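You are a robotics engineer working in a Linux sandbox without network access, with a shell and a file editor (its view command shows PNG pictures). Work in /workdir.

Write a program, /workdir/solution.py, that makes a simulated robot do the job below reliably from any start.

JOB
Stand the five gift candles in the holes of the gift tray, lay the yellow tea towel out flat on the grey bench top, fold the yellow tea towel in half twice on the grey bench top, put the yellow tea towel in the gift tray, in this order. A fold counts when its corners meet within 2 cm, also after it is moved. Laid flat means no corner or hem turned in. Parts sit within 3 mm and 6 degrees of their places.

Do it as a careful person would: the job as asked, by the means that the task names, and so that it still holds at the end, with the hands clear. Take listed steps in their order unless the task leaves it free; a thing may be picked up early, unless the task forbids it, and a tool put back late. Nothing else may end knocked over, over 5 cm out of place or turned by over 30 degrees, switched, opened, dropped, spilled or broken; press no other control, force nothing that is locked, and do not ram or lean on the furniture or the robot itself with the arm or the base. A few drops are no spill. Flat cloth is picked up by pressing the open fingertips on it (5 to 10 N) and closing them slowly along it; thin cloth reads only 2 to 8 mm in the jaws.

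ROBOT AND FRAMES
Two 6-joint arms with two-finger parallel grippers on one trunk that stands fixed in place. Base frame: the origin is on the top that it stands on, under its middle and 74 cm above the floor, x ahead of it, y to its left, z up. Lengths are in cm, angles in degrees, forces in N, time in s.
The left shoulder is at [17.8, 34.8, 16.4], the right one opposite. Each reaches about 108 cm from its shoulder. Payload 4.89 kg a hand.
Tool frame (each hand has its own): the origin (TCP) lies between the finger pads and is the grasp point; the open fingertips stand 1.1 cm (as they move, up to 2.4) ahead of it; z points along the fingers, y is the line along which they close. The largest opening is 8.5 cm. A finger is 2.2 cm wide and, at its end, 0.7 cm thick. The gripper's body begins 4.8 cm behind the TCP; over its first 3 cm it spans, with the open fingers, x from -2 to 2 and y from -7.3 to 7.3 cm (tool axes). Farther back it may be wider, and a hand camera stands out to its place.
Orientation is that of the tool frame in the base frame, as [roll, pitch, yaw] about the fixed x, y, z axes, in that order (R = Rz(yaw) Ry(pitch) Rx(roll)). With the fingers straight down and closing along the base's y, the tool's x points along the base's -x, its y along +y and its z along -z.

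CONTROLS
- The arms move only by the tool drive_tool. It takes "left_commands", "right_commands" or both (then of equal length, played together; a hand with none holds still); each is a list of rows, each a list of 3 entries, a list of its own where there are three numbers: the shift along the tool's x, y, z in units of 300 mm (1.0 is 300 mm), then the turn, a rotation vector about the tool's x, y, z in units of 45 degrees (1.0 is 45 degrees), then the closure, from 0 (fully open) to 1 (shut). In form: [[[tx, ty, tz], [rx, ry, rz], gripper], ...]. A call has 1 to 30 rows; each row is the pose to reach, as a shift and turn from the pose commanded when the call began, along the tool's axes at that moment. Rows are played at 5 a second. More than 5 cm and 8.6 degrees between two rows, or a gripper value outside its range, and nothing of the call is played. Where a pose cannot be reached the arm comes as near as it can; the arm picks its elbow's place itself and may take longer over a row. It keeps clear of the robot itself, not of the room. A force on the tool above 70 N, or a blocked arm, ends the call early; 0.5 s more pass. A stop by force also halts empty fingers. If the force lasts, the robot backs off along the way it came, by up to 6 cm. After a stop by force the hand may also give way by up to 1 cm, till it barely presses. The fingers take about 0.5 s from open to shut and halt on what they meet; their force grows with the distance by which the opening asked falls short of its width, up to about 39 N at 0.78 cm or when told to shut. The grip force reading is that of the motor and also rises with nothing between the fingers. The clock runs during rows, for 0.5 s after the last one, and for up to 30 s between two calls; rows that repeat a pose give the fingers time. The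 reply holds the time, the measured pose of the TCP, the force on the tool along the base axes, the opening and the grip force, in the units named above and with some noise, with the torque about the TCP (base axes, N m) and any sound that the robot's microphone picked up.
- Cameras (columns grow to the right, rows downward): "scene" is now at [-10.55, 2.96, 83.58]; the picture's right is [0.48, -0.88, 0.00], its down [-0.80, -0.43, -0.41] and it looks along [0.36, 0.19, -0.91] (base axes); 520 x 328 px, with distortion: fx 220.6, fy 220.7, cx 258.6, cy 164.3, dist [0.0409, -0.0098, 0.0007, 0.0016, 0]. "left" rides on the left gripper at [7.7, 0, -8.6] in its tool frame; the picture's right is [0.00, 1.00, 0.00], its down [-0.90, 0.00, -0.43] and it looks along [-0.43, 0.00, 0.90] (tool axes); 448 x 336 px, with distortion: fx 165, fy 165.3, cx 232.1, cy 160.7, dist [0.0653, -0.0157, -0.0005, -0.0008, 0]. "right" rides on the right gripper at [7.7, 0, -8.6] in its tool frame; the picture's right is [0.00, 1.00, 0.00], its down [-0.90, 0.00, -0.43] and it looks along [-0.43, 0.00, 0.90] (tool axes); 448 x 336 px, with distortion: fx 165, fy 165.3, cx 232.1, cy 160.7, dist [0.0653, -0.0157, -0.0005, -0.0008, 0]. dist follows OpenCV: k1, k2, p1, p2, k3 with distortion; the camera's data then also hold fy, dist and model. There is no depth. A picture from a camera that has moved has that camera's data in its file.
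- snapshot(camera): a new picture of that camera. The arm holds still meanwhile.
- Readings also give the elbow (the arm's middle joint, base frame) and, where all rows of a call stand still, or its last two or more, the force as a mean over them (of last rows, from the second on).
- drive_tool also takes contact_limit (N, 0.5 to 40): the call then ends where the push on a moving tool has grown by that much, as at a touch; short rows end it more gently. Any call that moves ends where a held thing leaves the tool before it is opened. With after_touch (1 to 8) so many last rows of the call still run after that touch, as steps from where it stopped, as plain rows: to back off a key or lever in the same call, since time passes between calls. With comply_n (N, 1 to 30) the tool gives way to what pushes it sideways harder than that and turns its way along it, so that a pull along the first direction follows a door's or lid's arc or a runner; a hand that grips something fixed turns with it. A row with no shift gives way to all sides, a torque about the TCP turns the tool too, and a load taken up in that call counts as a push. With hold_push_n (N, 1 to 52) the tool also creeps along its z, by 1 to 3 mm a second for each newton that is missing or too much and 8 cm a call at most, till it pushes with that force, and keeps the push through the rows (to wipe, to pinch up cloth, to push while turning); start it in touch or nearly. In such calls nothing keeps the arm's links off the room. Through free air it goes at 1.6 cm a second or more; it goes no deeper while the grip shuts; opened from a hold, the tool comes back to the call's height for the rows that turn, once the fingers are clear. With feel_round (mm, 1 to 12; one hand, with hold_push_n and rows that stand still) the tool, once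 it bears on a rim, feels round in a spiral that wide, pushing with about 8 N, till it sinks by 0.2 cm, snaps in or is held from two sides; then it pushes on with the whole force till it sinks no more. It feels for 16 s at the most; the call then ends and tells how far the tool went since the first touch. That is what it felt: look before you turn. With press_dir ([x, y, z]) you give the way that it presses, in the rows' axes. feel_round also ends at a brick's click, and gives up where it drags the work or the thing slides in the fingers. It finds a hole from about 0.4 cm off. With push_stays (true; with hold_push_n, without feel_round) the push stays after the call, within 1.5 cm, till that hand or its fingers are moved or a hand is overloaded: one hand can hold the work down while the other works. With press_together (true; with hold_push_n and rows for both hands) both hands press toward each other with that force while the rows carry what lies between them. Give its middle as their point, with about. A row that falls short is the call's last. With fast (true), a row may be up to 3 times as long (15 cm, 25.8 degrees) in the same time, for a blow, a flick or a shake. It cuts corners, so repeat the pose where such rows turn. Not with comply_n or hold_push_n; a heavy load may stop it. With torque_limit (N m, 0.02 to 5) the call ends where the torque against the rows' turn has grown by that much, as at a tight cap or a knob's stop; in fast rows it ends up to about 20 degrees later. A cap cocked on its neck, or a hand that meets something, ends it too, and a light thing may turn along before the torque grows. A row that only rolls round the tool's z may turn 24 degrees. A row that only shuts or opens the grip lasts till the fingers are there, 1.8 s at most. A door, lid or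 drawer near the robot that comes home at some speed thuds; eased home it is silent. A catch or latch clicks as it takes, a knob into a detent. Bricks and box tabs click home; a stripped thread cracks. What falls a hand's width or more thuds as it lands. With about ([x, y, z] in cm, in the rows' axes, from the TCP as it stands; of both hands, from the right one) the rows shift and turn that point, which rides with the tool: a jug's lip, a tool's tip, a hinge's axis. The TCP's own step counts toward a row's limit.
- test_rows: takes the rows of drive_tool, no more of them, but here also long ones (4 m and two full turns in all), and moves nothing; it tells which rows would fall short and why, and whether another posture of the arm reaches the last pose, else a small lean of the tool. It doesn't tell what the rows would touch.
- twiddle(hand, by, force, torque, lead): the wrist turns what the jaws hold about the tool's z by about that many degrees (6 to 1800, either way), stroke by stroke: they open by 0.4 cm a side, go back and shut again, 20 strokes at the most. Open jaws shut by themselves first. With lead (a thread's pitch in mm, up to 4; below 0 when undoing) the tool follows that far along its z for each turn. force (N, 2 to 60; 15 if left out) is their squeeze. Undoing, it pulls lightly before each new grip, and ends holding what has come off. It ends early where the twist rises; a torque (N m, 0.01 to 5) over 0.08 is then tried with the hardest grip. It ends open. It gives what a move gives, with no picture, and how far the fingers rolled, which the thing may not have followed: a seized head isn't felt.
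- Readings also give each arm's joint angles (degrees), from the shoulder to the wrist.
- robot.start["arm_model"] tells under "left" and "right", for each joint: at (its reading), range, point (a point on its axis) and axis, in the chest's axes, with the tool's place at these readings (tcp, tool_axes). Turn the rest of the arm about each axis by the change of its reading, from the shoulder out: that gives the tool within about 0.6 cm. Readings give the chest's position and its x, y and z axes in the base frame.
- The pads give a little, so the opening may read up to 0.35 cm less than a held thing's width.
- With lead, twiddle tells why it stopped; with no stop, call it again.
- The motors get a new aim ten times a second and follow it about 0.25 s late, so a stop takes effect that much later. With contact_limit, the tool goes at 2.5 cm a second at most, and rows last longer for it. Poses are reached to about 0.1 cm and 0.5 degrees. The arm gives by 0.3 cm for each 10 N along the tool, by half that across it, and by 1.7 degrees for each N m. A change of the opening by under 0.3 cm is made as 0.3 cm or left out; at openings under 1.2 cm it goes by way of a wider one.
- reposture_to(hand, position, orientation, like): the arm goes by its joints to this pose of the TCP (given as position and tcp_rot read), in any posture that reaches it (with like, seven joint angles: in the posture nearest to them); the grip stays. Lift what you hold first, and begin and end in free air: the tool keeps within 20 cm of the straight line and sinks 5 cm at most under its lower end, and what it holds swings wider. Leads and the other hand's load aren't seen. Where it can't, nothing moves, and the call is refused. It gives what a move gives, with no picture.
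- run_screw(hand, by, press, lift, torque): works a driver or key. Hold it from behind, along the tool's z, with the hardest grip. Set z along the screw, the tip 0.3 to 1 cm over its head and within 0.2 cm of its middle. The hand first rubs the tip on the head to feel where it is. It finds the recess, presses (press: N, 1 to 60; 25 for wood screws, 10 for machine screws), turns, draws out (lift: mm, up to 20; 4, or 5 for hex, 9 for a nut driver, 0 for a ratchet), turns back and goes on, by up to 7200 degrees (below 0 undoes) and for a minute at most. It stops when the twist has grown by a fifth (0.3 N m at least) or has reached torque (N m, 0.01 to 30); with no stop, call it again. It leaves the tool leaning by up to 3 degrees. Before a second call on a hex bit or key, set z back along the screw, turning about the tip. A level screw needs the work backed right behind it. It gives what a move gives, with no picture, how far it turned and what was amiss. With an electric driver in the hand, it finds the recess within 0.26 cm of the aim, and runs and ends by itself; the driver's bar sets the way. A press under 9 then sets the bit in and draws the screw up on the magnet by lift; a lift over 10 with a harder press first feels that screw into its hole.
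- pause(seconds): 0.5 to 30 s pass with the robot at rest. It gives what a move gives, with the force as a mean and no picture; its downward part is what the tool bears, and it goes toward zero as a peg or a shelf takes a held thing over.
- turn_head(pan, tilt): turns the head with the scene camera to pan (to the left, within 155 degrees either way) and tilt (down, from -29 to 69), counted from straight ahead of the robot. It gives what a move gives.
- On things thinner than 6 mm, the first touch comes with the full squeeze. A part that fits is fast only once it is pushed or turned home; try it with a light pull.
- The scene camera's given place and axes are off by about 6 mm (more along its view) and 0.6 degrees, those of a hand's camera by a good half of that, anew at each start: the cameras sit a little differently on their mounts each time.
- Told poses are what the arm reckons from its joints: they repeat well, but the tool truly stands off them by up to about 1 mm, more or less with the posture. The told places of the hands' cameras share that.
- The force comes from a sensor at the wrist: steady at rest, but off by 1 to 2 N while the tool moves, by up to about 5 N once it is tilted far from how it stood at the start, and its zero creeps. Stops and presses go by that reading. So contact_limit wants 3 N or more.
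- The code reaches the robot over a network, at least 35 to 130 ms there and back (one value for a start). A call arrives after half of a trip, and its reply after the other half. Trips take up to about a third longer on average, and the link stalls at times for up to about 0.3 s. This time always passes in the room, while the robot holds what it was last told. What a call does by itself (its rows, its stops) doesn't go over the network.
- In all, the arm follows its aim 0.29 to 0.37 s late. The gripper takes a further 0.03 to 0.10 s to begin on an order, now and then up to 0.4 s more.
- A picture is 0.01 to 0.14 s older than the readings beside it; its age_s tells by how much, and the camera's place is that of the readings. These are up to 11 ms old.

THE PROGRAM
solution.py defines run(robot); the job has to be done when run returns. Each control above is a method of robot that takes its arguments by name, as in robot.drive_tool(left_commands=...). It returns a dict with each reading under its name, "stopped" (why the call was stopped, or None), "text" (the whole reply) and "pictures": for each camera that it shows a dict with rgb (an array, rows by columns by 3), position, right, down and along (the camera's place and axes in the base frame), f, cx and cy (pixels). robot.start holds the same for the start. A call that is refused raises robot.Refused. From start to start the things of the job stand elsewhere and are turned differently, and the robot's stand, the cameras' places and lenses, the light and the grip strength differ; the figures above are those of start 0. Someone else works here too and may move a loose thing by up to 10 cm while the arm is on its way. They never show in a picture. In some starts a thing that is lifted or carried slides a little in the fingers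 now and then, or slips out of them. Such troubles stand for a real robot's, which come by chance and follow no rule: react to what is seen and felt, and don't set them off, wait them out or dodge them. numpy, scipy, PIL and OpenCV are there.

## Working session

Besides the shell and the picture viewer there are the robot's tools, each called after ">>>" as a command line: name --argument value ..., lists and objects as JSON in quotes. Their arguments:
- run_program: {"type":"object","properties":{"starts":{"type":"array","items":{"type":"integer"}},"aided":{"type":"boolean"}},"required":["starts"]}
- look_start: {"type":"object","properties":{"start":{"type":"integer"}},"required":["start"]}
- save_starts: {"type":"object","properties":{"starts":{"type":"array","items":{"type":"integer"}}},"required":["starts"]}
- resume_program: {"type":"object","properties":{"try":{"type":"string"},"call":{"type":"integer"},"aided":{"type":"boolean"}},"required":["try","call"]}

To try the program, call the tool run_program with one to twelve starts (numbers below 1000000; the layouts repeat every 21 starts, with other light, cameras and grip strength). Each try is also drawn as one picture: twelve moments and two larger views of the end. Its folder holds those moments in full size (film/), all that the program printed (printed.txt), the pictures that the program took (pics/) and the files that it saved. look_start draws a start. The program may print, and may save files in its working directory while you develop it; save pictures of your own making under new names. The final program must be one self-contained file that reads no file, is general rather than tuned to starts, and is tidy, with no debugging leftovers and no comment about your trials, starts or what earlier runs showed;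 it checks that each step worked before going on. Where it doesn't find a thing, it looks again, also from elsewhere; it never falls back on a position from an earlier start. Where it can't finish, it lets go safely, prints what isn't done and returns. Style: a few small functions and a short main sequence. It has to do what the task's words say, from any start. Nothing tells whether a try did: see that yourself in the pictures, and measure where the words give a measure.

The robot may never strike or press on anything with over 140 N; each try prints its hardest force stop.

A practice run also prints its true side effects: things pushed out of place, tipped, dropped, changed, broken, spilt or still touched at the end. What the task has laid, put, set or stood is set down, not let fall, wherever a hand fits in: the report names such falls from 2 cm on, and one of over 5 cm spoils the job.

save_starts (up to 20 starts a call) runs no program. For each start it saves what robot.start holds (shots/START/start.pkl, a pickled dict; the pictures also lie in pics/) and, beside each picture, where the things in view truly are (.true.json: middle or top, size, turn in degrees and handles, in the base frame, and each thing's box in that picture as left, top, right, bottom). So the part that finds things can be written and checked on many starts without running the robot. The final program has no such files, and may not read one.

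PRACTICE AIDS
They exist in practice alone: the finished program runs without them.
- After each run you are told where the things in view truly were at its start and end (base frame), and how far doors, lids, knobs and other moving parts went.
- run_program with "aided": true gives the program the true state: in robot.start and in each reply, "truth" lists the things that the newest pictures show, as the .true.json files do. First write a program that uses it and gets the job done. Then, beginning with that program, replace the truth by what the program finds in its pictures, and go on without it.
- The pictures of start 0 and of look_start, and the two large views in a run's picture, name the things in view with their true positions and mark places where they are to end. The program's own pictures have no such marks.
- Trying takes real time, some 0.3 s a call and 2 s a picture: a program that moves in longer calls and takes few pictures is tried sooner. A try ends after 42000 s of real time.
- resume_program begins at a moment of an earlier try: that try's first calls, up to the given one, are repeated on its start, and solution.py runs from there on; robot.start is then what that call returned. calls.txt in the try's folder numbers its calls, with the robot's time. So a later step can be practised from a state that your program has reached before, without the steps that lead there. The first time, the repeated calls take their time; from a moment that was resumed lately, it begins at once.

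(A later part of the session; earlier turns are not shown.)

View /workdir/v/a.png

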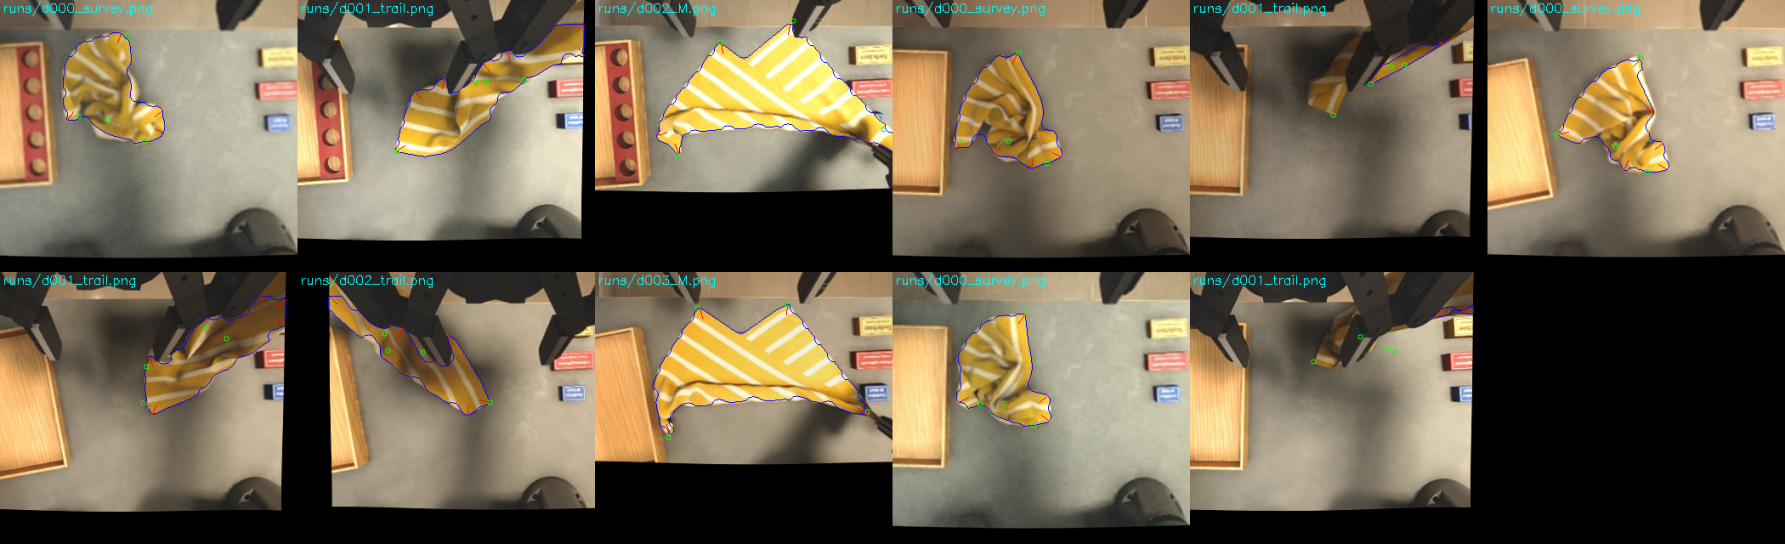

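```bash
cd /workdir; grep -v hardest runs/008_start17/log.txt | tail -22 | cut -c1-150; echo; sed -n 9,40p runs/008_start1/log.txt | cut -c1-150; tail -6 runs/008_start1/log.txt
```

```text
   . t=89.4 right [ 32.23 -24.71   2.59  -0.     0.    70.8 ] F [-2.0, 0.0, 1.0] w 0.2 41.6
   . t=92.5 left [ 42.04   3.51  33.96   0.01  -0.22 -23.3 ] F [0.0, -0.2, -0.3] w 0.2 42.0
   . t=92.5 right [ 41.94 -34.56  33.7   -0.22  -0.03  70.9 ] F [0.0, 0.4, -0.3] w 0.2 41.4
   . t=98.3 left [ 41.95  12.71  33.96   0.     0.   -23.4 ] F [-0.2, -2.7, -0.4] w 0.2 42.0
   . t=98.3 right [ 42.   -43.74  33.93  -0.     0.    71.  ] F [0.3, 3.0, -0.4] w 0.2 42.5
   ! stopped in row 26 (left hand): the force on the to
span 56.45003011513812
# stretched t 98.3 real 291 [[41.2, -46.1, 32.8], [41.8, -23.6, 8.6], [37.3, 12.9, 30.1], [44.3, -3.3, 9.7]] 0.14 33.2
   . t=105.1 left [ 29.31   1.59   6.35  -0.01   0.22 -23.3 ] F [0.9, 0.6, 0.4] w 0.2 41.8
   . t=105.1 right [ 31.05 -43.91   8.85  -0.12   0.25  70.9 ] F [0.0, -0.1, 0.3] w 0.2 41.8
   . t=106.0 left [ 28.05  -0.1    5.06  -0.01   0.22 -23.3 ] F [0.2, 0.4, 0.8] w 0.2 42.3
   . t=106.0 right [ 30.01 -43.73   8.    -0.16   0.16  71.  ] F [-0.2, 0.3, -0.2] w 0.2 42.1
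   . t=107.1 left [ 28.04  -0.1    5.06  -0.01   0.22 -23.3 ] F [0.1, 0.2, 0.6] w 4.0 0.0
   . t=108.6 left [ 28.03  -0.09  13.08  -0.01   0.22 -23.3 ] F [0.5, 0.5, -0.4] w 4.0 0.0
   . t=110.8 left [ 51.37 -17.43  23.02  25.1    0.06  -0.08] F [-0.1, -0.6, 0.5] w 8.52 0.0
# M t 110.8 real 328 [[29.2, -46.1, 6.8], [54.4, -27.2, 0.3], [23.2, 0.9, 0.4], [53.6, -5.9, 0.1]] 0.49 6.8
  area 805 corners [(28.6, -45.8, 65), (54.4, -27.2, 104), (53.6, -6.6, 92), (24.0, 0.4, 39)]
   . t=113.0 left [ 52.04 -26.78   4.94  -0.05  -0.3   -9.1 ] F [0.5, 0.0, 0.5] w 4.16 0.0
   . t=115.4 left [ 52.05 -26.86   2.35   0.03   0.2   -9.  ] F [0.1, 0.3, 2.2] w 4.16 0.7
   ! stopped in row 9 (left hand): the force on the too
   . t=123.5 left [ 52.05 -26.88   2.48  -0.25   0.34  -9.1 ] F [0.0, -0.6, 6.0] w 0.0 33.6
FAILED the fingers caught no cloth

   . t=12.8 right [ 31.8  -18.42   5.13   0.54   0.16  61.1 ] F [-0.3, 0.4, 1.3] w 4.24 0.0
   . t=15.2 right [ 32.07 -18.27   2.58  -0.08   0.27  61.1 ] F [-0.9, 0.2, 2.5] w 4.24 0.2
   ! stopped in row 9 (right hand): the force on the to
   . t=23.4 right [ 32.05 -18.3    2.76  -0.63  -0.11  60.9 ] F [0.5, -0.6, 9.2] w 0.51 3.5
   . t=24.6 left [45.97 23.97 21.97 -0.1  -0.1   0.2 ] F [0.3, 0.5, -0.3] w 0.0 26.8
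   . t=29.7 right [25.38 -6.4  61.67  0.36  0.03 60.8 ] F [-0.2, 0.1, -0.3] w 0.16 39.7
   . t=36.0 right [ 48.07 -31.6   30.07   0.27   0.08  60.8 ] F [-0.6, 0.6, 0.1] w 0.16 39.9
   . t=38.5 left [38.16 -6.43 21.16 25.    0.12 -0.16] F [-0.4, 0.7, -0.8] w 8.53 0.0
# trail t 38.5 real 93 [[43.2, -35.1, 27.5], [42.6, -24.0, 0.3], [26.4, -5.1, 0.1], [42.7, -26.3, 0.1]] 0.25 28.8
  area 483 corners [(49.0, -49.4, 84), (56.4, -49.2, 95), (50.2, -31.4, 119), (47.2, -25.6, 133), (43.6, -16.4, 81), (40.6, -9.6, 122), (26.6, -5.2, 9
tip (array([26.6, -5.2]), array([ 0.56, -0.83]), np.float64(93.64348798794187))
   . t=41.7 left [ 27.97  -7.15   4.99   0.11  -0.17 -56.3 ] F [0.3, 0.1, -0.1] w 4.21 0.1
   . t=44.1 left [ 28.01  -7.18   2.4    0.11  -0.17 -56.3 ] F [-0.1, 0.1, 1.2] w 4.21 0.1
   ! stopped in row 9 (left hand): the force on the too
   . t=52.7 left [ 27.99  -7.26   2.56  -0.     0.36 -56.2 ] F [-1.0, 1.2, 9.3] w 0.19 39.7
   . t=56.0 left [ 41.96   3.45  33.79   0.17  -0.25 -56.3 ] F [0.4, -0.2, -0.3] w 0.19 39.7
   . t=56.0 right [ 42.   -34.46  33.98   0.27   0.08  60.8 ] F [0.0, 0.9, -0.1] w 0.16 39.2
   . t=62.0 left [ 41.94  12.98  33.92   0.14  -0.03 -56.4 ] F [0.6, -3.2, -0.2] w 0.19 39.6
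   . t=62.0 right [ 42.   -44.07  33.94  -0.18  -0.13  60.8 ] F [-0.3, 3.3, 0.0] w 0.16 39.9
   ! stopped in row 27 (left hand): the force on the to
span 57.0500350569568
# stretched t 62.0 real 156 [[39.4, -48.3, 28.5], [41.8, -25.1, 4.9], [40.5, 15.2, 31.4], [43.0, -8.8, 10.2]] 0.14 32.6
   . t=68.9 left [ 30.48   2.86   7.2   -0.33   0.14 -55.9 ] F [0.4, 0.1, -0.1] w 0.19 39.8
   . t=68.9 right [ 31.75 -44.33   9.48  -0.17   0.1   60.8 ] F [0.2, 0.2, 0.3] w 0.16 39.6
   . t=70.0 left [ 28.23  -0.02   4.95  -0.28   0.05 -55.9 ] F [0.1, 0.6, 0.0] w 0.19 39.6
   . t=70.0 right [ 30.01 -44.11   8.01  -0.17   0.1   60.8 ] F [-0.2, 0.4, 0.5] w 0.16 40.2
   . t=71.1 left [ 28.23  -0.02   4.96  -0.33   0.14 -55.9 ] F [0.2, 0.3, 0.0] w 4.0 0.0
   . t=72.6 left [ 28.18   0.01  12.95  -0.33   0.14 -55.9 ] F [-0.1, -0.2, 0.1] w 4.0 0.1
   . t=75.3 left [ 51.25 -17.58  22.93  25.1   -0.37   0.01] F [-0.2, 0.5, -0.8] w 8.48 0.1
# M t 75.3 real 195 [[31.6, -49.7, 5.9], [57.1, -28.6, 0.2], [25.4, -1.4, 0.1], [52.2, -11.4, 0.1]] 0.51 6.7
  area 853 corners [(26.0, -1.6, 69), (28.2, -54.4, 64), (56.4, -27.8, 86), (52.0, -11.6, 93), (30.2, 3.6, 113)]
   . t=77.6 left [ 54.05 -27.41   5.15  -0.08   0.12 -11.7 ] F [0.3, 0.0, -0.1] w 4.24 0.0
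  area 853 corners [(26.0, -1.6, 69), (28.2, -54.4, 64), (56.4, -27.8, 86), (52.0, -11.6, 93), (30.2, 3.6, 113)]
   . t=77.6 left [ 54.05 -27.41   5.15  -0.08   0.12 -11.7 ] F [0.3, 0.0, -0.1] w 4.24 0.0
   . t=80.2 left [ 54.11 -27.36   2.39  -0.08   0.12 -11.7 ] F [0.1, -0.1, 1.3] w 4.24 0.6
   ! stopped in row 10 (left hand): the force on the to
   . t=83.0 left [ 54.11 -27.4    2.56   0.18   0.37 -11.8 ] F [-0.2, -1.8, 5.2] w 0.0 32.4
FAILED the fingers caught no cloth
```

```bash
cd /workdir && ls && ls src runs && cat src/a_core.py src/dbg.py
```

```text
mont.py
pics
runs
shots
solution.py
src
start0
t_seg.py
tab.py
v
runs:
002_start1
004_start9
005_start9
006_start9
007_start0
007_start12
007_start14
008_start1
008_start14
008_start17
008_start20

src:
a_core.py
b_vision.py
cam.py
dbg.py
e1.py
e2.py
e3.py
e4.py
e5.py
e_towel.py
kin.py
kin0.py
lib0.py
tray_stub.py
"""Stands five candles in the gift tray, then spreads and folds the tea towel and lays it in the tray.

Lengths are in cm, angles in degrees. A hand's pose is [x, y, z, lean_x, lean_y, yaw]: the fingers
point down and are turned by yaw, then the wrist is tipped toward (lean_x, lean_y).
"""
import itertools

import cv2
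import numpy as np
from numpy.linalg import norm
from scipy import ndimage, optimize
from scipy.spatial.transform import Rotation

HANDS = ("left", "right")
UP = np.array([0.0, 0.0, 1.0])
BENCH_FRONT, BACK_WALL, LEFT_WALL = 55.0, -23.6, 83.0
CAMERA_ON_TOOL = np.array([7.7, 0.0, -8.6])
FULL_OPENING = 8.5


class Failed(Exception):
    """A step did not work."""


# ---------------------------------------------------------------- geometry

def heading(angle):
    return np.array([np.cos(np.radians(angle)), np.sin(np.radians(angle))])


def bearing(vector):
    return np.degrees(np.arctan2(vector[1], vector[0]))


def wrap(angle, period=360.0):
    return (angle + period / 2) % period - period / 2


def unit(vector):
    return vector / np.maximum(norm(vector, axis=-1, keepdims=True), 1e-9)


def pose_at(xy, z, yaw=0.0, lean=(0.0, 0.0)):
    return np.array([xy[0], xy[1], z, lean[0], lean[1], yaw], float)


def shifted(pose, shift):
    return pose + np.r_[shift, np.zeros(6 - len(shift))]


def at_height(pose, z):
    return shifted(pose, UP * (z - pose[2]))


def tool_axes(pose):
    lean = Rotation.from_rotvec([-pose[4], pose[3], 0], degrees=True)
    return (lean * Rotation.from_euler("z", pose[5], degrees=True)).as_matrix() * [-1, 1, -1]


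def pose_from(position, axes, near_yaw=0.0):
    back = -axes[:, 2]
    pose = pose_at(position, position[2], 0, unit(back[:2]) * bearing([back[2], norm(back[:2])]))
    turned = tool_axes(pose).T @ axes[:, 0]
    pose[5] = near_yaw + wrap(-bearing(turned) - near_yaw)
    return pose


def segment_distance(points, a, b):
    along = np.clip((points - a) @ (b - a) / ((b - a) @ (b - a)), 0, 1)
    return norm(points - a - along[..., None] * (b - a), axis=-1)


# ---------------------------------------------------------------- the robot

class Rig:
    """The robot, driven by poses in the base frame."""

    def __init__(self, robot):
        self.robot, self.state = robot, robot.start
        self.yaw = dict.fromkeys(HANDS, 0.0)
        self.opening = {hand: min(self.width(hand), FULL_OPENING) for hand in HANDS}
        self.mount = {camera: np.zeros(6) for camera in HANDS}
        self.base = {hand: np.add(robot.start["arm_model"][hand]["point"][0], robot.start["chest position"])
                     for hand in HANDS}

    def pose(self, hand):
        axes = Rotation.from_euler("xyz", self.state[hand + "_tcp_rot"], degrees=True).as_matrix()
        return pose_from(self.state[hand + "_position"], axes, self.yaw[hand])

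    def width(self, hand):
        return self.state[hand + "_width"]

    def force(self, hand):
        return np.array(self.state[hand + "_wrist_force"])

    def pause(self, seconds):
        self.state = self.robot.pause(seconds=seconds)

    def picture(self, hand):
        reply = self.robot.snapshot(camera=hand)
        self.truth = reply.get("truth")  # dbg
        return remounted(reply["pictures"][hand], self.mount[hand])

    def margin(self, hand, pose):
        """How far the arm is from its limits, from itself, the head's post and the walls."""
        mirror = np.array([1, -1 if hand == "left" else 1, 1])
        base, tcp = self.base[hand] * mirror, pose[:3] * mirror
        x, y, z = tool_axes(pose).T * mirror
        wrist = tcp - 24.2 * z
        radius = norm((wrist - base)[:2])
        if radius < 15:
            return radius - 35
        out = np.r_[heading(bearing(wrist - base) - np.degrees(np.arcsin(13.4 / radius))), 0]
        side = np.array([-out[1], out[0], 0])
        link = unit(np.cross(z, side))
        forearm_end = wrist - 10 * link - 12.7 * side
        ahead, above = (forearm_end - base) @ out, (forearm_end - base)[2]
        reach = np.hypot(ahead, above)
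        if not 13 < reach < 80:
            return min(reach - 13, 80 - reach) - 1
        shoulder = np.arctan2(ahead, above) - np.arccos((42.5 ** 2 + reach ** 2 - 39.2 ** 2) / (85 * reach))
        elbow = base + 42.5 * (np.sin(shoulder) * out + np.cos(shoulder) * UP)
        roll = bearing([-link @ x, np.cross(-link, x) @ z])
        parts = np.array([wrist - 11 * link, wrist, tcp - 12 * z, tcp - 5 * z + 3 * y, tcp - 5 * z - 3 * y,
                          tcp + z, tcp + 7.7 * x - 9.6 * z])
        radii = np.array([5.5, 5.0, 4.5, 3.0, 3.0, 3.0, 3.0])
        bodies = [(base * [1, 1, 0], base, 8.8), (base, base + 14 * side, 7.5),
                  (base + 13.8 * side, elbow + 13.8 * side, 6.5), (0 * UP, 85 * UP, 4.6)]
        gaps = [np.min(segment_distance(parts, a, b) - radii) - size for a, b, size in bodies]
        walls = [min(elbow[0], (elbow + 19.5 * side)[0]) - 7.5 - BACK_WALL,
                 LEFT_WALL - 9 - max((np.array([forearm_end, wrist, parts[-1]]) * mirror)[:, 1])]
        limits = [80 - reach, reach - 13, (170 - abs(roll)) / 5, (0.96 - abs(z @ side)) * 50]
        return min(gaps + walls + limits)

    def stance(self, hand, pose):
        """The pose with the least lean at which the arm has room."""
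        for lean in (0, 10, 20, 30, 40, 50):
            options = [pose_at(pose, pose[2], pose[5], lean * heading(a)) for a in range(0, 360 if lean else 1, 20)]
            best = max(options, key=lambda option: self.margin(hand, option))
            if self.margin(hand, best) > 0.5:
                return best
        raise Failed(f"the {hand} hand can't reach {pose[:3].round()}")

    def rows(self, start, points):
        axes = tool_axes(start)
        return [[(axes.T @ (point[:3] - start[:3]) / 30).tolist(),
                 (Rotation.from_matrix(axes.T @ tool_axes(point)).as_rotvec(degrees=True) / 45).tolist(),
                 float(np.clip(1 - point[6] / FULL_OPENING, 0, 1))] for point in points]

    def move(self, paths, opening=None, step=4.0, least=1, settle=0, **options):
        """Drives hands through their poses together, `step` cm a row. True if the way was cut short."""
        corners = []
        for hand, path in paths.items():
            goal = self.opening[hand] if opening is None else opening
            corners.append([np.r_[self.pose(hand), self.opening[hand]]] + [np.r_[p, goal] for p in np.atleast_2d(path)])
        corners = np.swapaxes(corners, 0, 1)
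        points = [corners[0]]
        for a, b in zip(corners, corners[1:]):
            turn = norm((b - a)[:, 3:5], axis=1) + abs(b - a)[:, 5]
            count = max(least, norm((b - a)[:, :3], axis=1).max() / step, turn.max() / 8.3)
            points.extend(np.linspace(a, b, int(np.ceil(count)) + 1)[1:])
        points = np.array(points + points[-1:] * settle)
        check_path(self, paths, points)  # dbg
        for first in range(1, len(points), 30):
            commands = {}
            for k, hand in enumerate(paths):
                part = points[first:first + 30, k]
                commands[hand + "_commands"] = self.rows(points[first - 1, k], part)
                self.yaw[hand], self.opening[hand] = part[:, 5].mean(), part[-1, 6]
            self.state = self.robot.drive_tool(**commands, **options)
            log_move(self, paths)  # dbg
            if self.state["stopped"]:
                return True
        return False

    def grip(self, hands, opening):
        self.move({hand: self.pose(hand) for hand in hands}, opening)
import pickle, time
T0 = time.time()
def log(*a):
    with np.printoptions(precision=2, suppress=True, linewidth=200):
        print(*a, file=open('log.txt', 'a'))
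def check_path(rig, paths, points):
    for k, hand in enumerate(paths):
        m = [rig.margin(hand, p) for p in points[1::2, k]]
        if min(m) < 0: log('   !! margin', hand, round(min(m), 1), points[1::2, k][int(np.argmin(m))])
def log_move(rig, paths):
    s = rig.state
    for h in paths:
        log(f"   . t={s['time']} {h}", rig.pose(h), 'F', s[h + '_wrist_force'], 'w', s[h + '_width'], s[h + '_grip_force'])
    for line in s['text'].split('\n'):
        if not line.startswith(('time', 'left_', 'right_', 'chest', 'head', 'left joints', 'right joints', 'stops so')):
            log('   !' if 'as much as was asked' in line else '   !!', line[:50] if 'as much as was asked' in line else line)
def truth(rig, name):
    return [t for t in (getattr(rig, 'truth', None) or []) if t['name'] == name and 'centre' in t]
def log_towel(rig, tag):
    t = truth(rig, 'yellow tea towel')
    log('#', tag, 't', rig.state['time'], 'real', round(time.time() - T0), *([t[0]['own_corners'], t[0]['lies_open'], t[0]['top_z']] if t else []))
NDUMP = [0]
def dump(name, rgb):
    cv2.imwrite(f'd{NDUMP[0]:03d}_{name}.png', np.ascontiguousarray(np.clip(rgb, 0, 255).astype(np.uint8)[:, :, ::-1])); NDUMP[0] += 1
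def show_towel(rig, towel, tag):
    log_towel(rig, tag)
    v = towel.view; im = v.rgb.copy()
    cv2.polylines(im, [np.round(v.cells(towel.outline)).astype(np.int32)], True, (0, 0, 255), 1)
    for p, d, a in towel.corners():
        cv2.line(im, tuple(v.cells(p).astype(int).tolist()), tuple(v.cells(p + 2.4 * d).astype(int).tolist()), (255, 0, 0), 1)
    for t in truth(rig, 'yellow tea towel'):
        for c in t['own_corners']:
            cv2.circle(im, tuple(np.round(v.cells(np.array(c))).astype(int).tolist()), 3, (0, 255, 0), 1)
    log('  area', round(towel.area), 'corners', [(*c[0].round(1).tolist(), round(c[2])) for c in towel.corners()])
    dump(tag, im[360:40:-1, 440:90:-1])
```

```bash
cd /workdir && cat src/b_vision.py src/tray_stub.py src/e_towel.py src/e5.py; cat mont.py; cat src/cam.py; cat tab.py
```

```text
# ---------------------------------------------------------------- cameras

def remounted(picture, mount):
    """The picture with its camera shifted and turned by `mount`, in the camera's own axes."""
    axes = np.array([picture["right"], picture["down"], picture["along"]]).T
    right, down, along = (axes @ Rotation.from_rotvec(mount[3:], degrees=True).as_matrix()).T
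    return dict(picture, position=picture["position"] + axes @ mount[:3], right=right, down=down, along=along)


def project(picture, points):
    """Pixels (column, row) of points in the base frame."""
    offset = points - picture["position"]
    depth = np.maximum(offset @ picture["along"], 1e-3)
    x, y = offset @ picture["right"] / depth, offset @ picture["down"] / depth
    k1, k2, p1, p2 = picture["dist"][:4]
    r2 = np.minimum(x * x + y * y, 4)
    gain = 1 + k1 * r2 + k2 * r2 * r2 + 2 * (p1 * y.clip(-2, 2) + p2 * x.clip(-2, 2))
    return np.stack([picture["f"] * (x * gain + p2 * r2) + picture["cx"],
                     picture["fy"] * (y * gain + p1 * r2) + picture["cy"]], -1)


def on_level(picture, points, z):
    """Where the camera's lines of sight through the points meet the height z."""
    rays = points - picture["position"]
    return picture["position"] + rays * ((z - picture["position"][2]) / rays[..., 2:])


def sample(image, pixels):
    pixels = pixels.astype(np.float32)
    return cv2.remap(image.astype(np.float32), pixels[..., 0], pixels[..., 1], cv2.INTER_LINEAR)


def disc(radius):
    return cv2.getStructuringElement(cv2.MORPH_ELLIPSE, (2 * int(radius) + 1,) * 2)


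class TopView:
    """A picture redrawn as a map of the bench at height z; rows run along x, columns along y."""
    ORIGIN, SIZE, SCALE = np.array([-10.0, -70.0]), (80, 150), 5

    def __init__(self, picture, z=0.0):
        self.picture, self.z = picture, z
        self.xy = np.moveaxis(np.indices(np.multiply(self.SIZE, self.SCALE)), 0, -1) / self.SCALE + self.ORIGIN
        self.pixels = project(picture, np.insert(self.xy, 2, z, axis=-1))
        self.rgb = sample(picture["rgb"], self.pixels)

    def cells(self, xy):
        return ((xy[..., :2] - self.ORIGIN) * self.SCALE)[..., ::-1]

    def covered_by(self, points):
        """The part of the map that a convex body with these corners hides."""
        hull = cv2.convexHull(self.cells(on_level(self.picture, points, self.z)).astype(np.int32))
        return cv2.fillConvexPoly(np.zeros(self.rgb.shape[:2], np.uint8), hull, 1) > 0

    def balanced(self):
        """Colours scaled so that the bench is a neutral grey of about 1."""
        rgb = cv2.GaussianBlur(self.rgb, (0, 0), 0.8) + 1
        high, low = rgb.max(-1), rgb.min(-1)
        grey = (low > 0.62 * high) & (high > 60) & (high < 235) & (self.xy[..., 0] < BENCH_FRONT - 1)
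        return rgb / np.median(rgb[grey], axis=0)
class Tray:
    def __init__(self, middle, yaw): self.middle, self.yaw = np.array(middle[:2], float), yaw
    def points(self, local):
        local = np.asarray(local, float)
        return Rotation.from_euler("z", self.yaw, degrees=True).apply(local.reshape(-1, 3)).reshape(local.shape) + np.r_[self.middle, 0]
    def box(self, margin=0.0):
        return self.points(list(itertools.product((-15 - margin, 15 + margin), (-16 - margin, 16 + margin), (0, 3))))
    def distance(self, xy):
        local = np.stack([(xy[..., :2] - self.middle) @ heading(self.yaw + a) for a in (0, 90)], -1)
        return norm(np.maximum(abs(local) - [15, 16], 0), axis=-1)


# ---------------------------------------------------------------- seeing the towel

TOWEL_LENGTH, TOWEL_WIDTH = 48.0, 33.6
LANE = -15.5        # y of the middle of the free strip of bench between the tray and the right arm
CLOTH_LEVEL = 2.7   # height of the TCP when shut fingers just clear the bench


class Towel:
    """The towel's outline in one picture."""

    def __init__(self, picture, tray, z=0.2):
        self.view = view = TopView(picture, z)
        red, green, blue = np.moveaxis(view.balanced(), -1, 0)
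        self.yellowness = (green - blue) / (green + 0.03)
        yellow = (self.yellowness > 0.26) & (green > 0.66 * red) & (green < 1.1 * red)
        yellow &= ~view.covered_by(tray.box(0.5)) & (view.xy[..., 0] < BENCH_FRONT + 1.5)
        yellow = cv2.morphologyEx(yellow.astype(np.uint8), cv2.MORPH_OPEN, disc(1))
        labels, count = ndimage.label(cv2.morphologyEx(yellow, cv2.MORPH_CLOSE, disc(1.4 * view.SCALE)))
        sizes = ndimage.sum(self.yellowness > 0.4, labels, range(1, count + 1))
        if count == 0 or sizes.max() < 5 * view.SCALE ** 2:
            raise Failed("the towel is not in view")
        self.mask = ndimage.binary_fill_holes(labels == 1 + sizes.argmax())
        self.area, self.middle = self.mask.sum() / view.SCALE ** 2, view.xy[self.mask].mean(0)
        cells = cv2.findContours(self.mask.astype(np.uint8), cv2.RETR_EXTERNAL, cv2.CHAIN_APPROX_NONE)[0][0][:, 0]
        self.outline = view.xy[cells[:, 1], cells[:, 0]]

    def corners(self):
        """Points of the outline, each as (place, unit vector into the cloth, angle)."""
        points = ndimage.gaussian_filter1d(self.outline, 1, axis=0, mode="wrap")
        a, b = (unit(np.roll(points, k, axis=0) - points) for k in (-18, 18))
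        angle = np.degrees(np.arctan2(a[:, 0] * b[:, 1] - a[:, 1] * b[:, 0], np.sum(a * b, 1))) % 360
        sharp = (angle == ndimage.minimum_filter1d(angle, 25, mode="wrap")) & (angle < 135)
        return [(self.outline[i], unit(a[i] + b[i]), angle[i]) for i in np.flatnonzero(sharp)]

    def stripes(self, a, b):
        """How many white stripes cross the line from a to b."""
        line = sample(self.yellowness, self.view.cells(np.linspace(a, b, 200))[None])[0]
        return ndimage.label(line < 0.5 * np.median(line))[1]


def park(rig, *hands):
    places = {"left": (46, 24), "right": (46, -52)}
    rig.move({hand: [rig.stance(hand, at_height(rig.pose(hand), max(rig.pose(hand)[2], 14))),
                     pose_at(places[hand], 22)] for hand in hands})


def look_down(rig, hand, xy, height):
    """A picture with the hand's camera straight above xy."""
    rig.move({hand: pose_at(np.add(xy, (3.3, 0)), height - 11, 0, (25, 0))}, FULL_OPENING)
    return rig.picture(hand)


def survey_towel(rig, tray):
    park(rig, "left")
    towel = Towel(look_down(rig, "right", (47, LANE), 50), tray)
    show_towel(rig, towel, "survey")  # dbg
    return towel


# ---------------------------------------------------------------- handling cloth

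def pinch(rig, spots, opening=4.2):
    """Presses the open fingertips on the cloth and closes them along it; spots maps hands to (xy, yaw)."""
    poses = {hand: rig.stance(hand, pose_at(xy, CLOTH_LEVEL, yaw)) for hand, (xy, yaw) in spots.items()}
    rig.move({hand: [at_height(pose, 13), at_height(pose, 5)] for hand, pose in poses.items()}, opening)
    for hand, pose in poses.items():
        rig.move({hand: at_height(pose, 1.5)}, step=0.4, contact_limit=5)
    rig.move({hand: shifted(rig.pose(hand), -0.1 * UP) for hand in poses}, 0, least=8, settle=1)
    if not holds_cloth(rig, poses):
        raise Failed("the fingers caught no cloth")


def holds_cloth(rig, hands):
    return all(rig.width(hand) > 0.08 for hand in hands)


def carry(rig, paths, step=3.0, **options):
    cut_short = rig.move(paths, step=step, **options)
    if not holds_cloth(rig, paths):
        raise Failed("the towel slipped out")
    return cut_short


def let_go(rig, *hands):
    rig.grip(hands, 4.0)
    rig.move({hand: shifted(rig.pose(hand), -8 * tool_axes(rig.pose(hand))[:, 2]) for hand in hands}, step=2.5)


def corner_spot(corner, depth=2.4):
    place, inward, _ = corner
    return place + depth * inward, wrap(bearing(inward), 180)


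def abreast(rig, x, z, span, y=LANE):
    """Poses of both hands side by side, `span` apart."""
    return {hand: rig.stance(hand, pose_at((x, y + side * span / 2), z, rig.pose(hand)[5]))
            for hand, side in zip(HANDS, (1, -1))}


def joined(*steps):
    return {hand: [step[hand] for step in steps] for hand in steps[0]}


def stretch(rig, x, z, slack, most):
    """Draws the hands apart till the cloth between them is taut; gives their distance."""
    carry(rig, abreast(rig, x, z, slack))
    carry(rig, abreast(rig, x, z, most), step=0.4, contact_limit=3.5)
    return norm((rig.pose("left") - rig.pose("right"))[:3])


# ---------------------------------------------------------------- spreading the towel

def take_lowest_corner(rig, tray, holder, taker):
    """Lets the towel hang from one hand, trails its lowest corner on the bench and pinches that."""
    side = 1 if holder == "left" else -1
    start, end = np.array([25, LANE - 2 - 11 * side]), np.array([48, LANE - 2 + 14 * side])
    now = rig.pose(holder)
    park(rig, taker)
    carry(rig, {holder: [rig.stance(holder, pose_at(xy, z, now[5]))
                         for xy, z in (((now[:2] + (40, LANE)) / 2, 30), (start, 62))]})
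    rig.pause(1)
    carry(rig, {holder: rig.stance(holder, pose_at(end, 30, now[5]))}, step=2.5)
    towel = Towel(look_down(rig, taker, (35, start[1]), 32), tray)
    show_towel(rig, towel, "trail")  # dbg
    corner = min(towel.corners(), key=lambda c: c[0] @ unit(end - start))
    log("tip", corner)  # dbg
    pinch(rig, {taker: corner_spot(corner)})


def take_diagonal(rig, tray, towel):
    """Ends with two opposite corners in the hands; gives their distance."""
    free = [c for c in towel.corners() if tray.distance(c[0]) > 4]
    corner = max(free, key=lambda c: norm(c[0] - towel.middle) - c[2] / 10)
    holder, taker = "right", "left"
    pinch(rig, {holder: corner_spot(corner)})
    for _ in range(4):
        take_lowest_corner(rig, tray, holder, taker)
        span = stretch(rig, 42, 34, 38, 59)
        log("span", span); rig.robot.snapshot(camera="scene"); rig.picture(taker); log_towel(rig, "stretched")  # dbg
        if span > np.hypot(TOWEL_LENGTH, TOWEL_WIDTH) - 5:
            return span
        carry(rig, abreast(rig, 40, 36, 22))
        let_go(rig, holder)
        holder, taker = taker, holder
    raise Failed("found no opposite corners")


def take_short_edge(rig, tray, span):
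    """Lays down the towel that hangs from its diagonal; the left hand then takes the corner next to the right hand's."""
    y = LANE - 2
    low = {"left": pose_at((28, 0), 5, rig.pose("left")[5]),
           "right": rig.stance("right", pose_at((30, y - span / 2 + 2), 8, rig.pose("right")[5]))}
    carry(rig, joined(abreast(rig, 60, 33, span - 2, y), abreast(rig, 60, 21, span - 2, y),
                      abreast(rig, 46, 21, span - 2, y), abreast(rig, 36, 13, span - 2, y), low), step=2.5)
    let_go(rig, "left")
    towel = Towel(look_down(rig, "left", (48, y), 34), tray)
    show_towel(rig, towel, "M")  # dbg
    held = rig.pose("right")[:2]
    near = [c for c in towel.corners() if abs(norm(c[0] - held) - TOWEL_WIDTH + 3) < 5]
    if not near:
        raise Failed("no corner lies next to the held one")
    pinch(rig, {"left": corner_spot(min(near, key=lambda c: bearing(c[0] - held)))})


def lay_flat(rig):
    """Lets the towel hang from a short edge and draws it onto the bench over the front edge."""
    span = stretch(rig, 42, 53, TOWEL_WIDTH - 10, TOWEL_WIDTH) - 1
    log("span", span); rig.robot.snapshot(camera="scene"); rig.picture("left"); log_towel(rig, "stretched")  # dbg
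    carry(rig, abreast(rig, 63, 53, span), step=2)
    carry(rig, joined(*(abreast(rig, x, z, span) for x, z in ((63, 22), (48, 16), (30, 7), (16, CLOTH_LEVEL + 0.3)))), step=2.5)
    rig.picture("left"); log_towel(rig, "laid")  # dbg
    let_go(rig, *HANDS)
def run(robot):
    rig = Rig(robot); rig.truth = robot.start['truth']
    t = truth(rig, 'gift tray')[0]; tray = Tray(t['centre'], t['yaw'])
    robot.turn_head(pan=-15, tilt=52)
    rig.grip(HANDS, 0)
    try:
        towel = survey_towel(rig, tray)
        span = take_diagonal(rig, tray, towel)
        take_short_edge(rig, tray, span)
        lay_flat(rig)
        towel = survey_towel(rig, tray)
        near = towel.outline[abs(towel.outline[:, 1] - towel.middle[1]) < 1]; p = near[near[:, 0].argmin()]
        pinch(rig, {'right': (p + (2, 0), 0)})
        carry(rig, {'right': [shifted(rig.pose('right'), 0.5 * UP), rig.stance('right', pose_at((7.5, p[1]), 3, 0))]}, step=1)
        let_go(rig, 'right')
        survey_towel(rig, tray)
    except Failed as e:
        log('FAILED', e)
import sys,cv2,numpy as np
def mont(files,out,cols=3,scale=1,labels=None):
    ims=[cv2.imread(f) if isinstance(f,str) else f for f in files]
    h=max(i.shape[0] for i in ims);w=max(i.shape[1] for i in ims)
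    rows=(len(ims)+cols-1)//cols
    M=np.zeros((rows*h,cols*w,3),np.uint8)
    for k,i in enumerate(ims):
        i=i.copy()
        if labels: cv2.putText(i,str(labels[k]),(3,14),0,0.5,(255,255,0),1)
        M[k//cols*h:k//cols*h+i.shape[0],k%cols*w:k%cols*w+i.shape[1]]=i
    if scale!=1: M=cv2.resize(M,None,fx=scale,fy=scale,interpolation=cv2.INTER_CUBIC if scale>1 else cv2.INTER_AREA)
    cv2.imwrite(out,M)
if __name__=='__main__':
    f=sys.argv[4:]
    mont(f,sys.argv[1],int(sys.argv[2]),float(sys.argv[3]),['/'.join(x.split('/')[-3::2]) for x in f])
import cv2, json, numpy as np
def load(path):
    d=json.load(open(path[:-4]+'.json')); d={k:(np.array(v,float) if isinstance(v,list) else v) for k,v in d.items()}
    d['rgb']=cv2.imread(path)[:,:,::-1].copy(); return d
def project(pic, pts):
    d = np.asarray(pts, float) - pic['position']
    z = np.maximum(d @ pic['along'], 1e-3); x, y = d @ pic['right'] / z, d @ pic['down'] / z
    k1, k2, p1, p2 = pic['dist'][:4]; r2 = np.minimum(x * x + y * y, 4); g = 1 + k1 * r2 + k2 * r2 * r2
    return np.stack([pic['f'] * (x * g + 2 * p1 * x * y + p2 * (r2 + 2 * x * x)) + pic['cx'], pic['fy'] * (y * g + p1 * (r2 + 2 * y * y) + 2 * p2 * x * y) + pic['cy']], -1)
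def topview(pic, x0, x1, y0, y1, s=10, z=0, grid=True):
    X, Y = np.meshgrid(x1 - np.arange(int((x1 - x0) * s)) / s, y1 - np.arange(int((y1 - y0) * s)) / s, indexing='ij')
    uv = project(pic, np.stack([X, Y, 0 * X + z], -1)).astype(np.float32)
    im = cv2.remap(np.ascontiguousarray(pic['rgb'][:, :, ::-1]), uv[..., 0], uv[..., 1], cv2.INTER_LINEAR)
    if grid:
        for x in range(int(np.ceil(x0/10)*10), int(x1)+1, 10):
            for y in range(int(np.ceil(y0/10)*10), int(y1)+1, 10):
                c=(int((y1-y)*s),int((x1-x)*s)); cv2.drawMarker(im,c,(255,255,0),0,6); cv2.putText(im,f'{x},{y}',(c[0]+2,c[1]-3),0,0.3,(255,255,0))
    return im
import json,pickle,glob
for s in range(26):
    seen={}
    for c in ('scene','left','right'):
        for t in json.load(open(f'shots/{s}/pics/000_{c}.true.json'))['things']:
            t.pop('box',None); seen[json.dumps(t)]=t
    d=pickle.load(open(f'shots/{s}/start.pkl','rb'))
    print('==',s,d['left_position'],d['right_position'],d['head pan, tilt'],d['arm_model']['left']['point'][0],d['arm_model']['right']['point'][0], d['chest position'])
    cs=[]
    for t in seen.values():
        n=t['name']
        if n=='gift candle': cs.append((t['centre'],t['size'][0],t['size'][2],t['tilt']))
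        elif n=='yellow tea towel': print('  towel',t['centre'],t['top_z'],t['lies_open'])
        elif n=='gift tray' and 'top' in t: print('  trayfloor',t['top'],t['size'])
        elif n in('gift tray','candle board','grey bench top'): print('  ',n,t.get('centre',t.get('top')),t['size'],t['yaw'])
        else: print('  ',n,t.get('centre',t.get('top')),end=';')
    print('\n   candles',cs[0][1:3],[(c[0],c[3]) if c[3] else c[0] for c in cs])
```

```bash
cd /workdir && python3 mont.py v/all.png 4 0.9 $(for s in 0 2 3 7 8 9 10 12 13 15 17 19; do echo shots/$s/pics/000_scene.png; done); cat shots/0/pics/000_scene.true.json | head -c 3500; ls runs/008_start1 runs/008_start1/pics
```

```text
{"time_s": 0.0, "things": [{"name": "gift tray", "centre": [33.3, 18.9, 1.5], "size": [30.0, 32.0, 3.0], "yaw": 99.0, "tilt": 0, "foot_top_z": [0.0, 3.0], "box": [227, 103, 318, 189]}, {"name": "gift candle", "centre": [47.7, 43.4, 3.5], "size": [3.8, 3.8, 5.2], "yaw": -168.0, "tilt": 0, "foot_top_z": [0.9, 6.1], "box": [236, 88, 245, 102]}, {"name": "gift candle", "centre": [39.5, 46.7, 3.5], "size": [3.8, 3.8, 5.2], "yaw": 89.0, "tilt": 0, "foot_top_z": [0.9, 6.1], "box": [226, 98, 230, 112]}, {"name": "gift candle", "centre": [18.2, 48.7, 3.5], "size": [3.8, 3.8, 5.2], "yaw": 90.0, "tilt": 0, "foot_top_z": [0.9, 6.1]}, {"name": "gift candle", "centre": [29.9, 45.8, 3.5], "size": [3.8, 3.8, 5.2], "yaw": -149.0, "tilt": 0, "foot_top_z": [0.9, 6.1]}, {"name": "gift candle", "centre": [20.6, 40.1, 2.6], "size": [3.8, 3.8, 5.2], "yaw": 84.0, "tilt": 0, "foot_top_z": [0.0, 5.2]}, {"name": "yellow tea towel", "centre": [34.6, -14.5, 1.9], "corners": [[46.9, -7.3, 1.6], [32.9, -0.3, 3.2], [25.0, -24.0, 0.3], [43.9, -20.4, 0.6]], "top_z": 6.2, "own_corners": [[24.3, -20.6, 0.1], [30.4, -13.4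, 0.1], [32.1, -1.0, 4.6], [46.0, -18.6, 0.1]], "lies_open": 0.22, "box": [316, 143, 374, 208]}, {"name": "grey bench top", "top": [15.7, -10.4, 0.0], "size": [187.3, 78.6], "yaw": -90.0}, {"name": "gift tray", "top": [33.8, 16.0, 0.5], "size": [23.0, 30.8], "yaw": 99.0}, {"name": "green t-shirt", "centre": [15.7, 69.3, 3.6], "corners": [[26.4, 62.6, 0.2], [18.9, 78.8, 0.8], [4.5, 75.1, 0.1], [11.7, 61.0, 1.0]], "top_z": 13.2, "own_corners": [[23.6, 69.0, 0.3], [16.1, 67.1, 0.2], [13.8, 79.3, 0.1], [21.6, 62.2, 0.3]], "lies_open": 0.18, "neck": [6.3, 74.6, 0.2], "box": [127, 108, 182, 144]}, {"name": "candle board", "centre": [32.7, 46.9, 0.5], "size": [6.6, 32.0, 0.9], "yaw": 89.0, "tilt": 0, "foot_top_z": [0.0, 0.9], "box": [227, 92, 240, 116]}, {"name": "tealight pack", "centre": [49.2, -46.8, 1.0], "size": [8.2, 4.2, 1.9], "yaw": 93.0, "tilt": 0, "foot_top_z": [0.0, 1.9], "box": [431, 172, 459, 191]}, {"name": "birthday candle pack", "centre": [41.4, -46.8, 0.9], "size": [9.5, 4.0, 1.7], "yaw": 93.0, "tilt": 0, "foot_top_z": [0.0, 1.7], "box": [424, 188, 456, 209]}, {"name": "matchbox", "centre": [33.8, -46.8, 0.8], "size": [5.3, 3.6, 1.6], "yaw": 93.0, "tilt": 0, "foot_top_z": [0.0, 1.6], "box": [426, 208, 446, 224]}]}runs/008_start1:
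calls.txt
d000_survey.png
d001_trail.png
d002_M.png
film
film.png
log.txt
pics
printed.txt
solution.py

runs/008_start1/pics:
000_left.json
000_left.png
000_right.json
000_right.png
000_scene.json
000_scene.png
006_right.json
006_right.png
019_left.json
019_left.png
028_scene.json
028_scene.png
029_left.json
029_left.png
037_left.json
037_left.png
```

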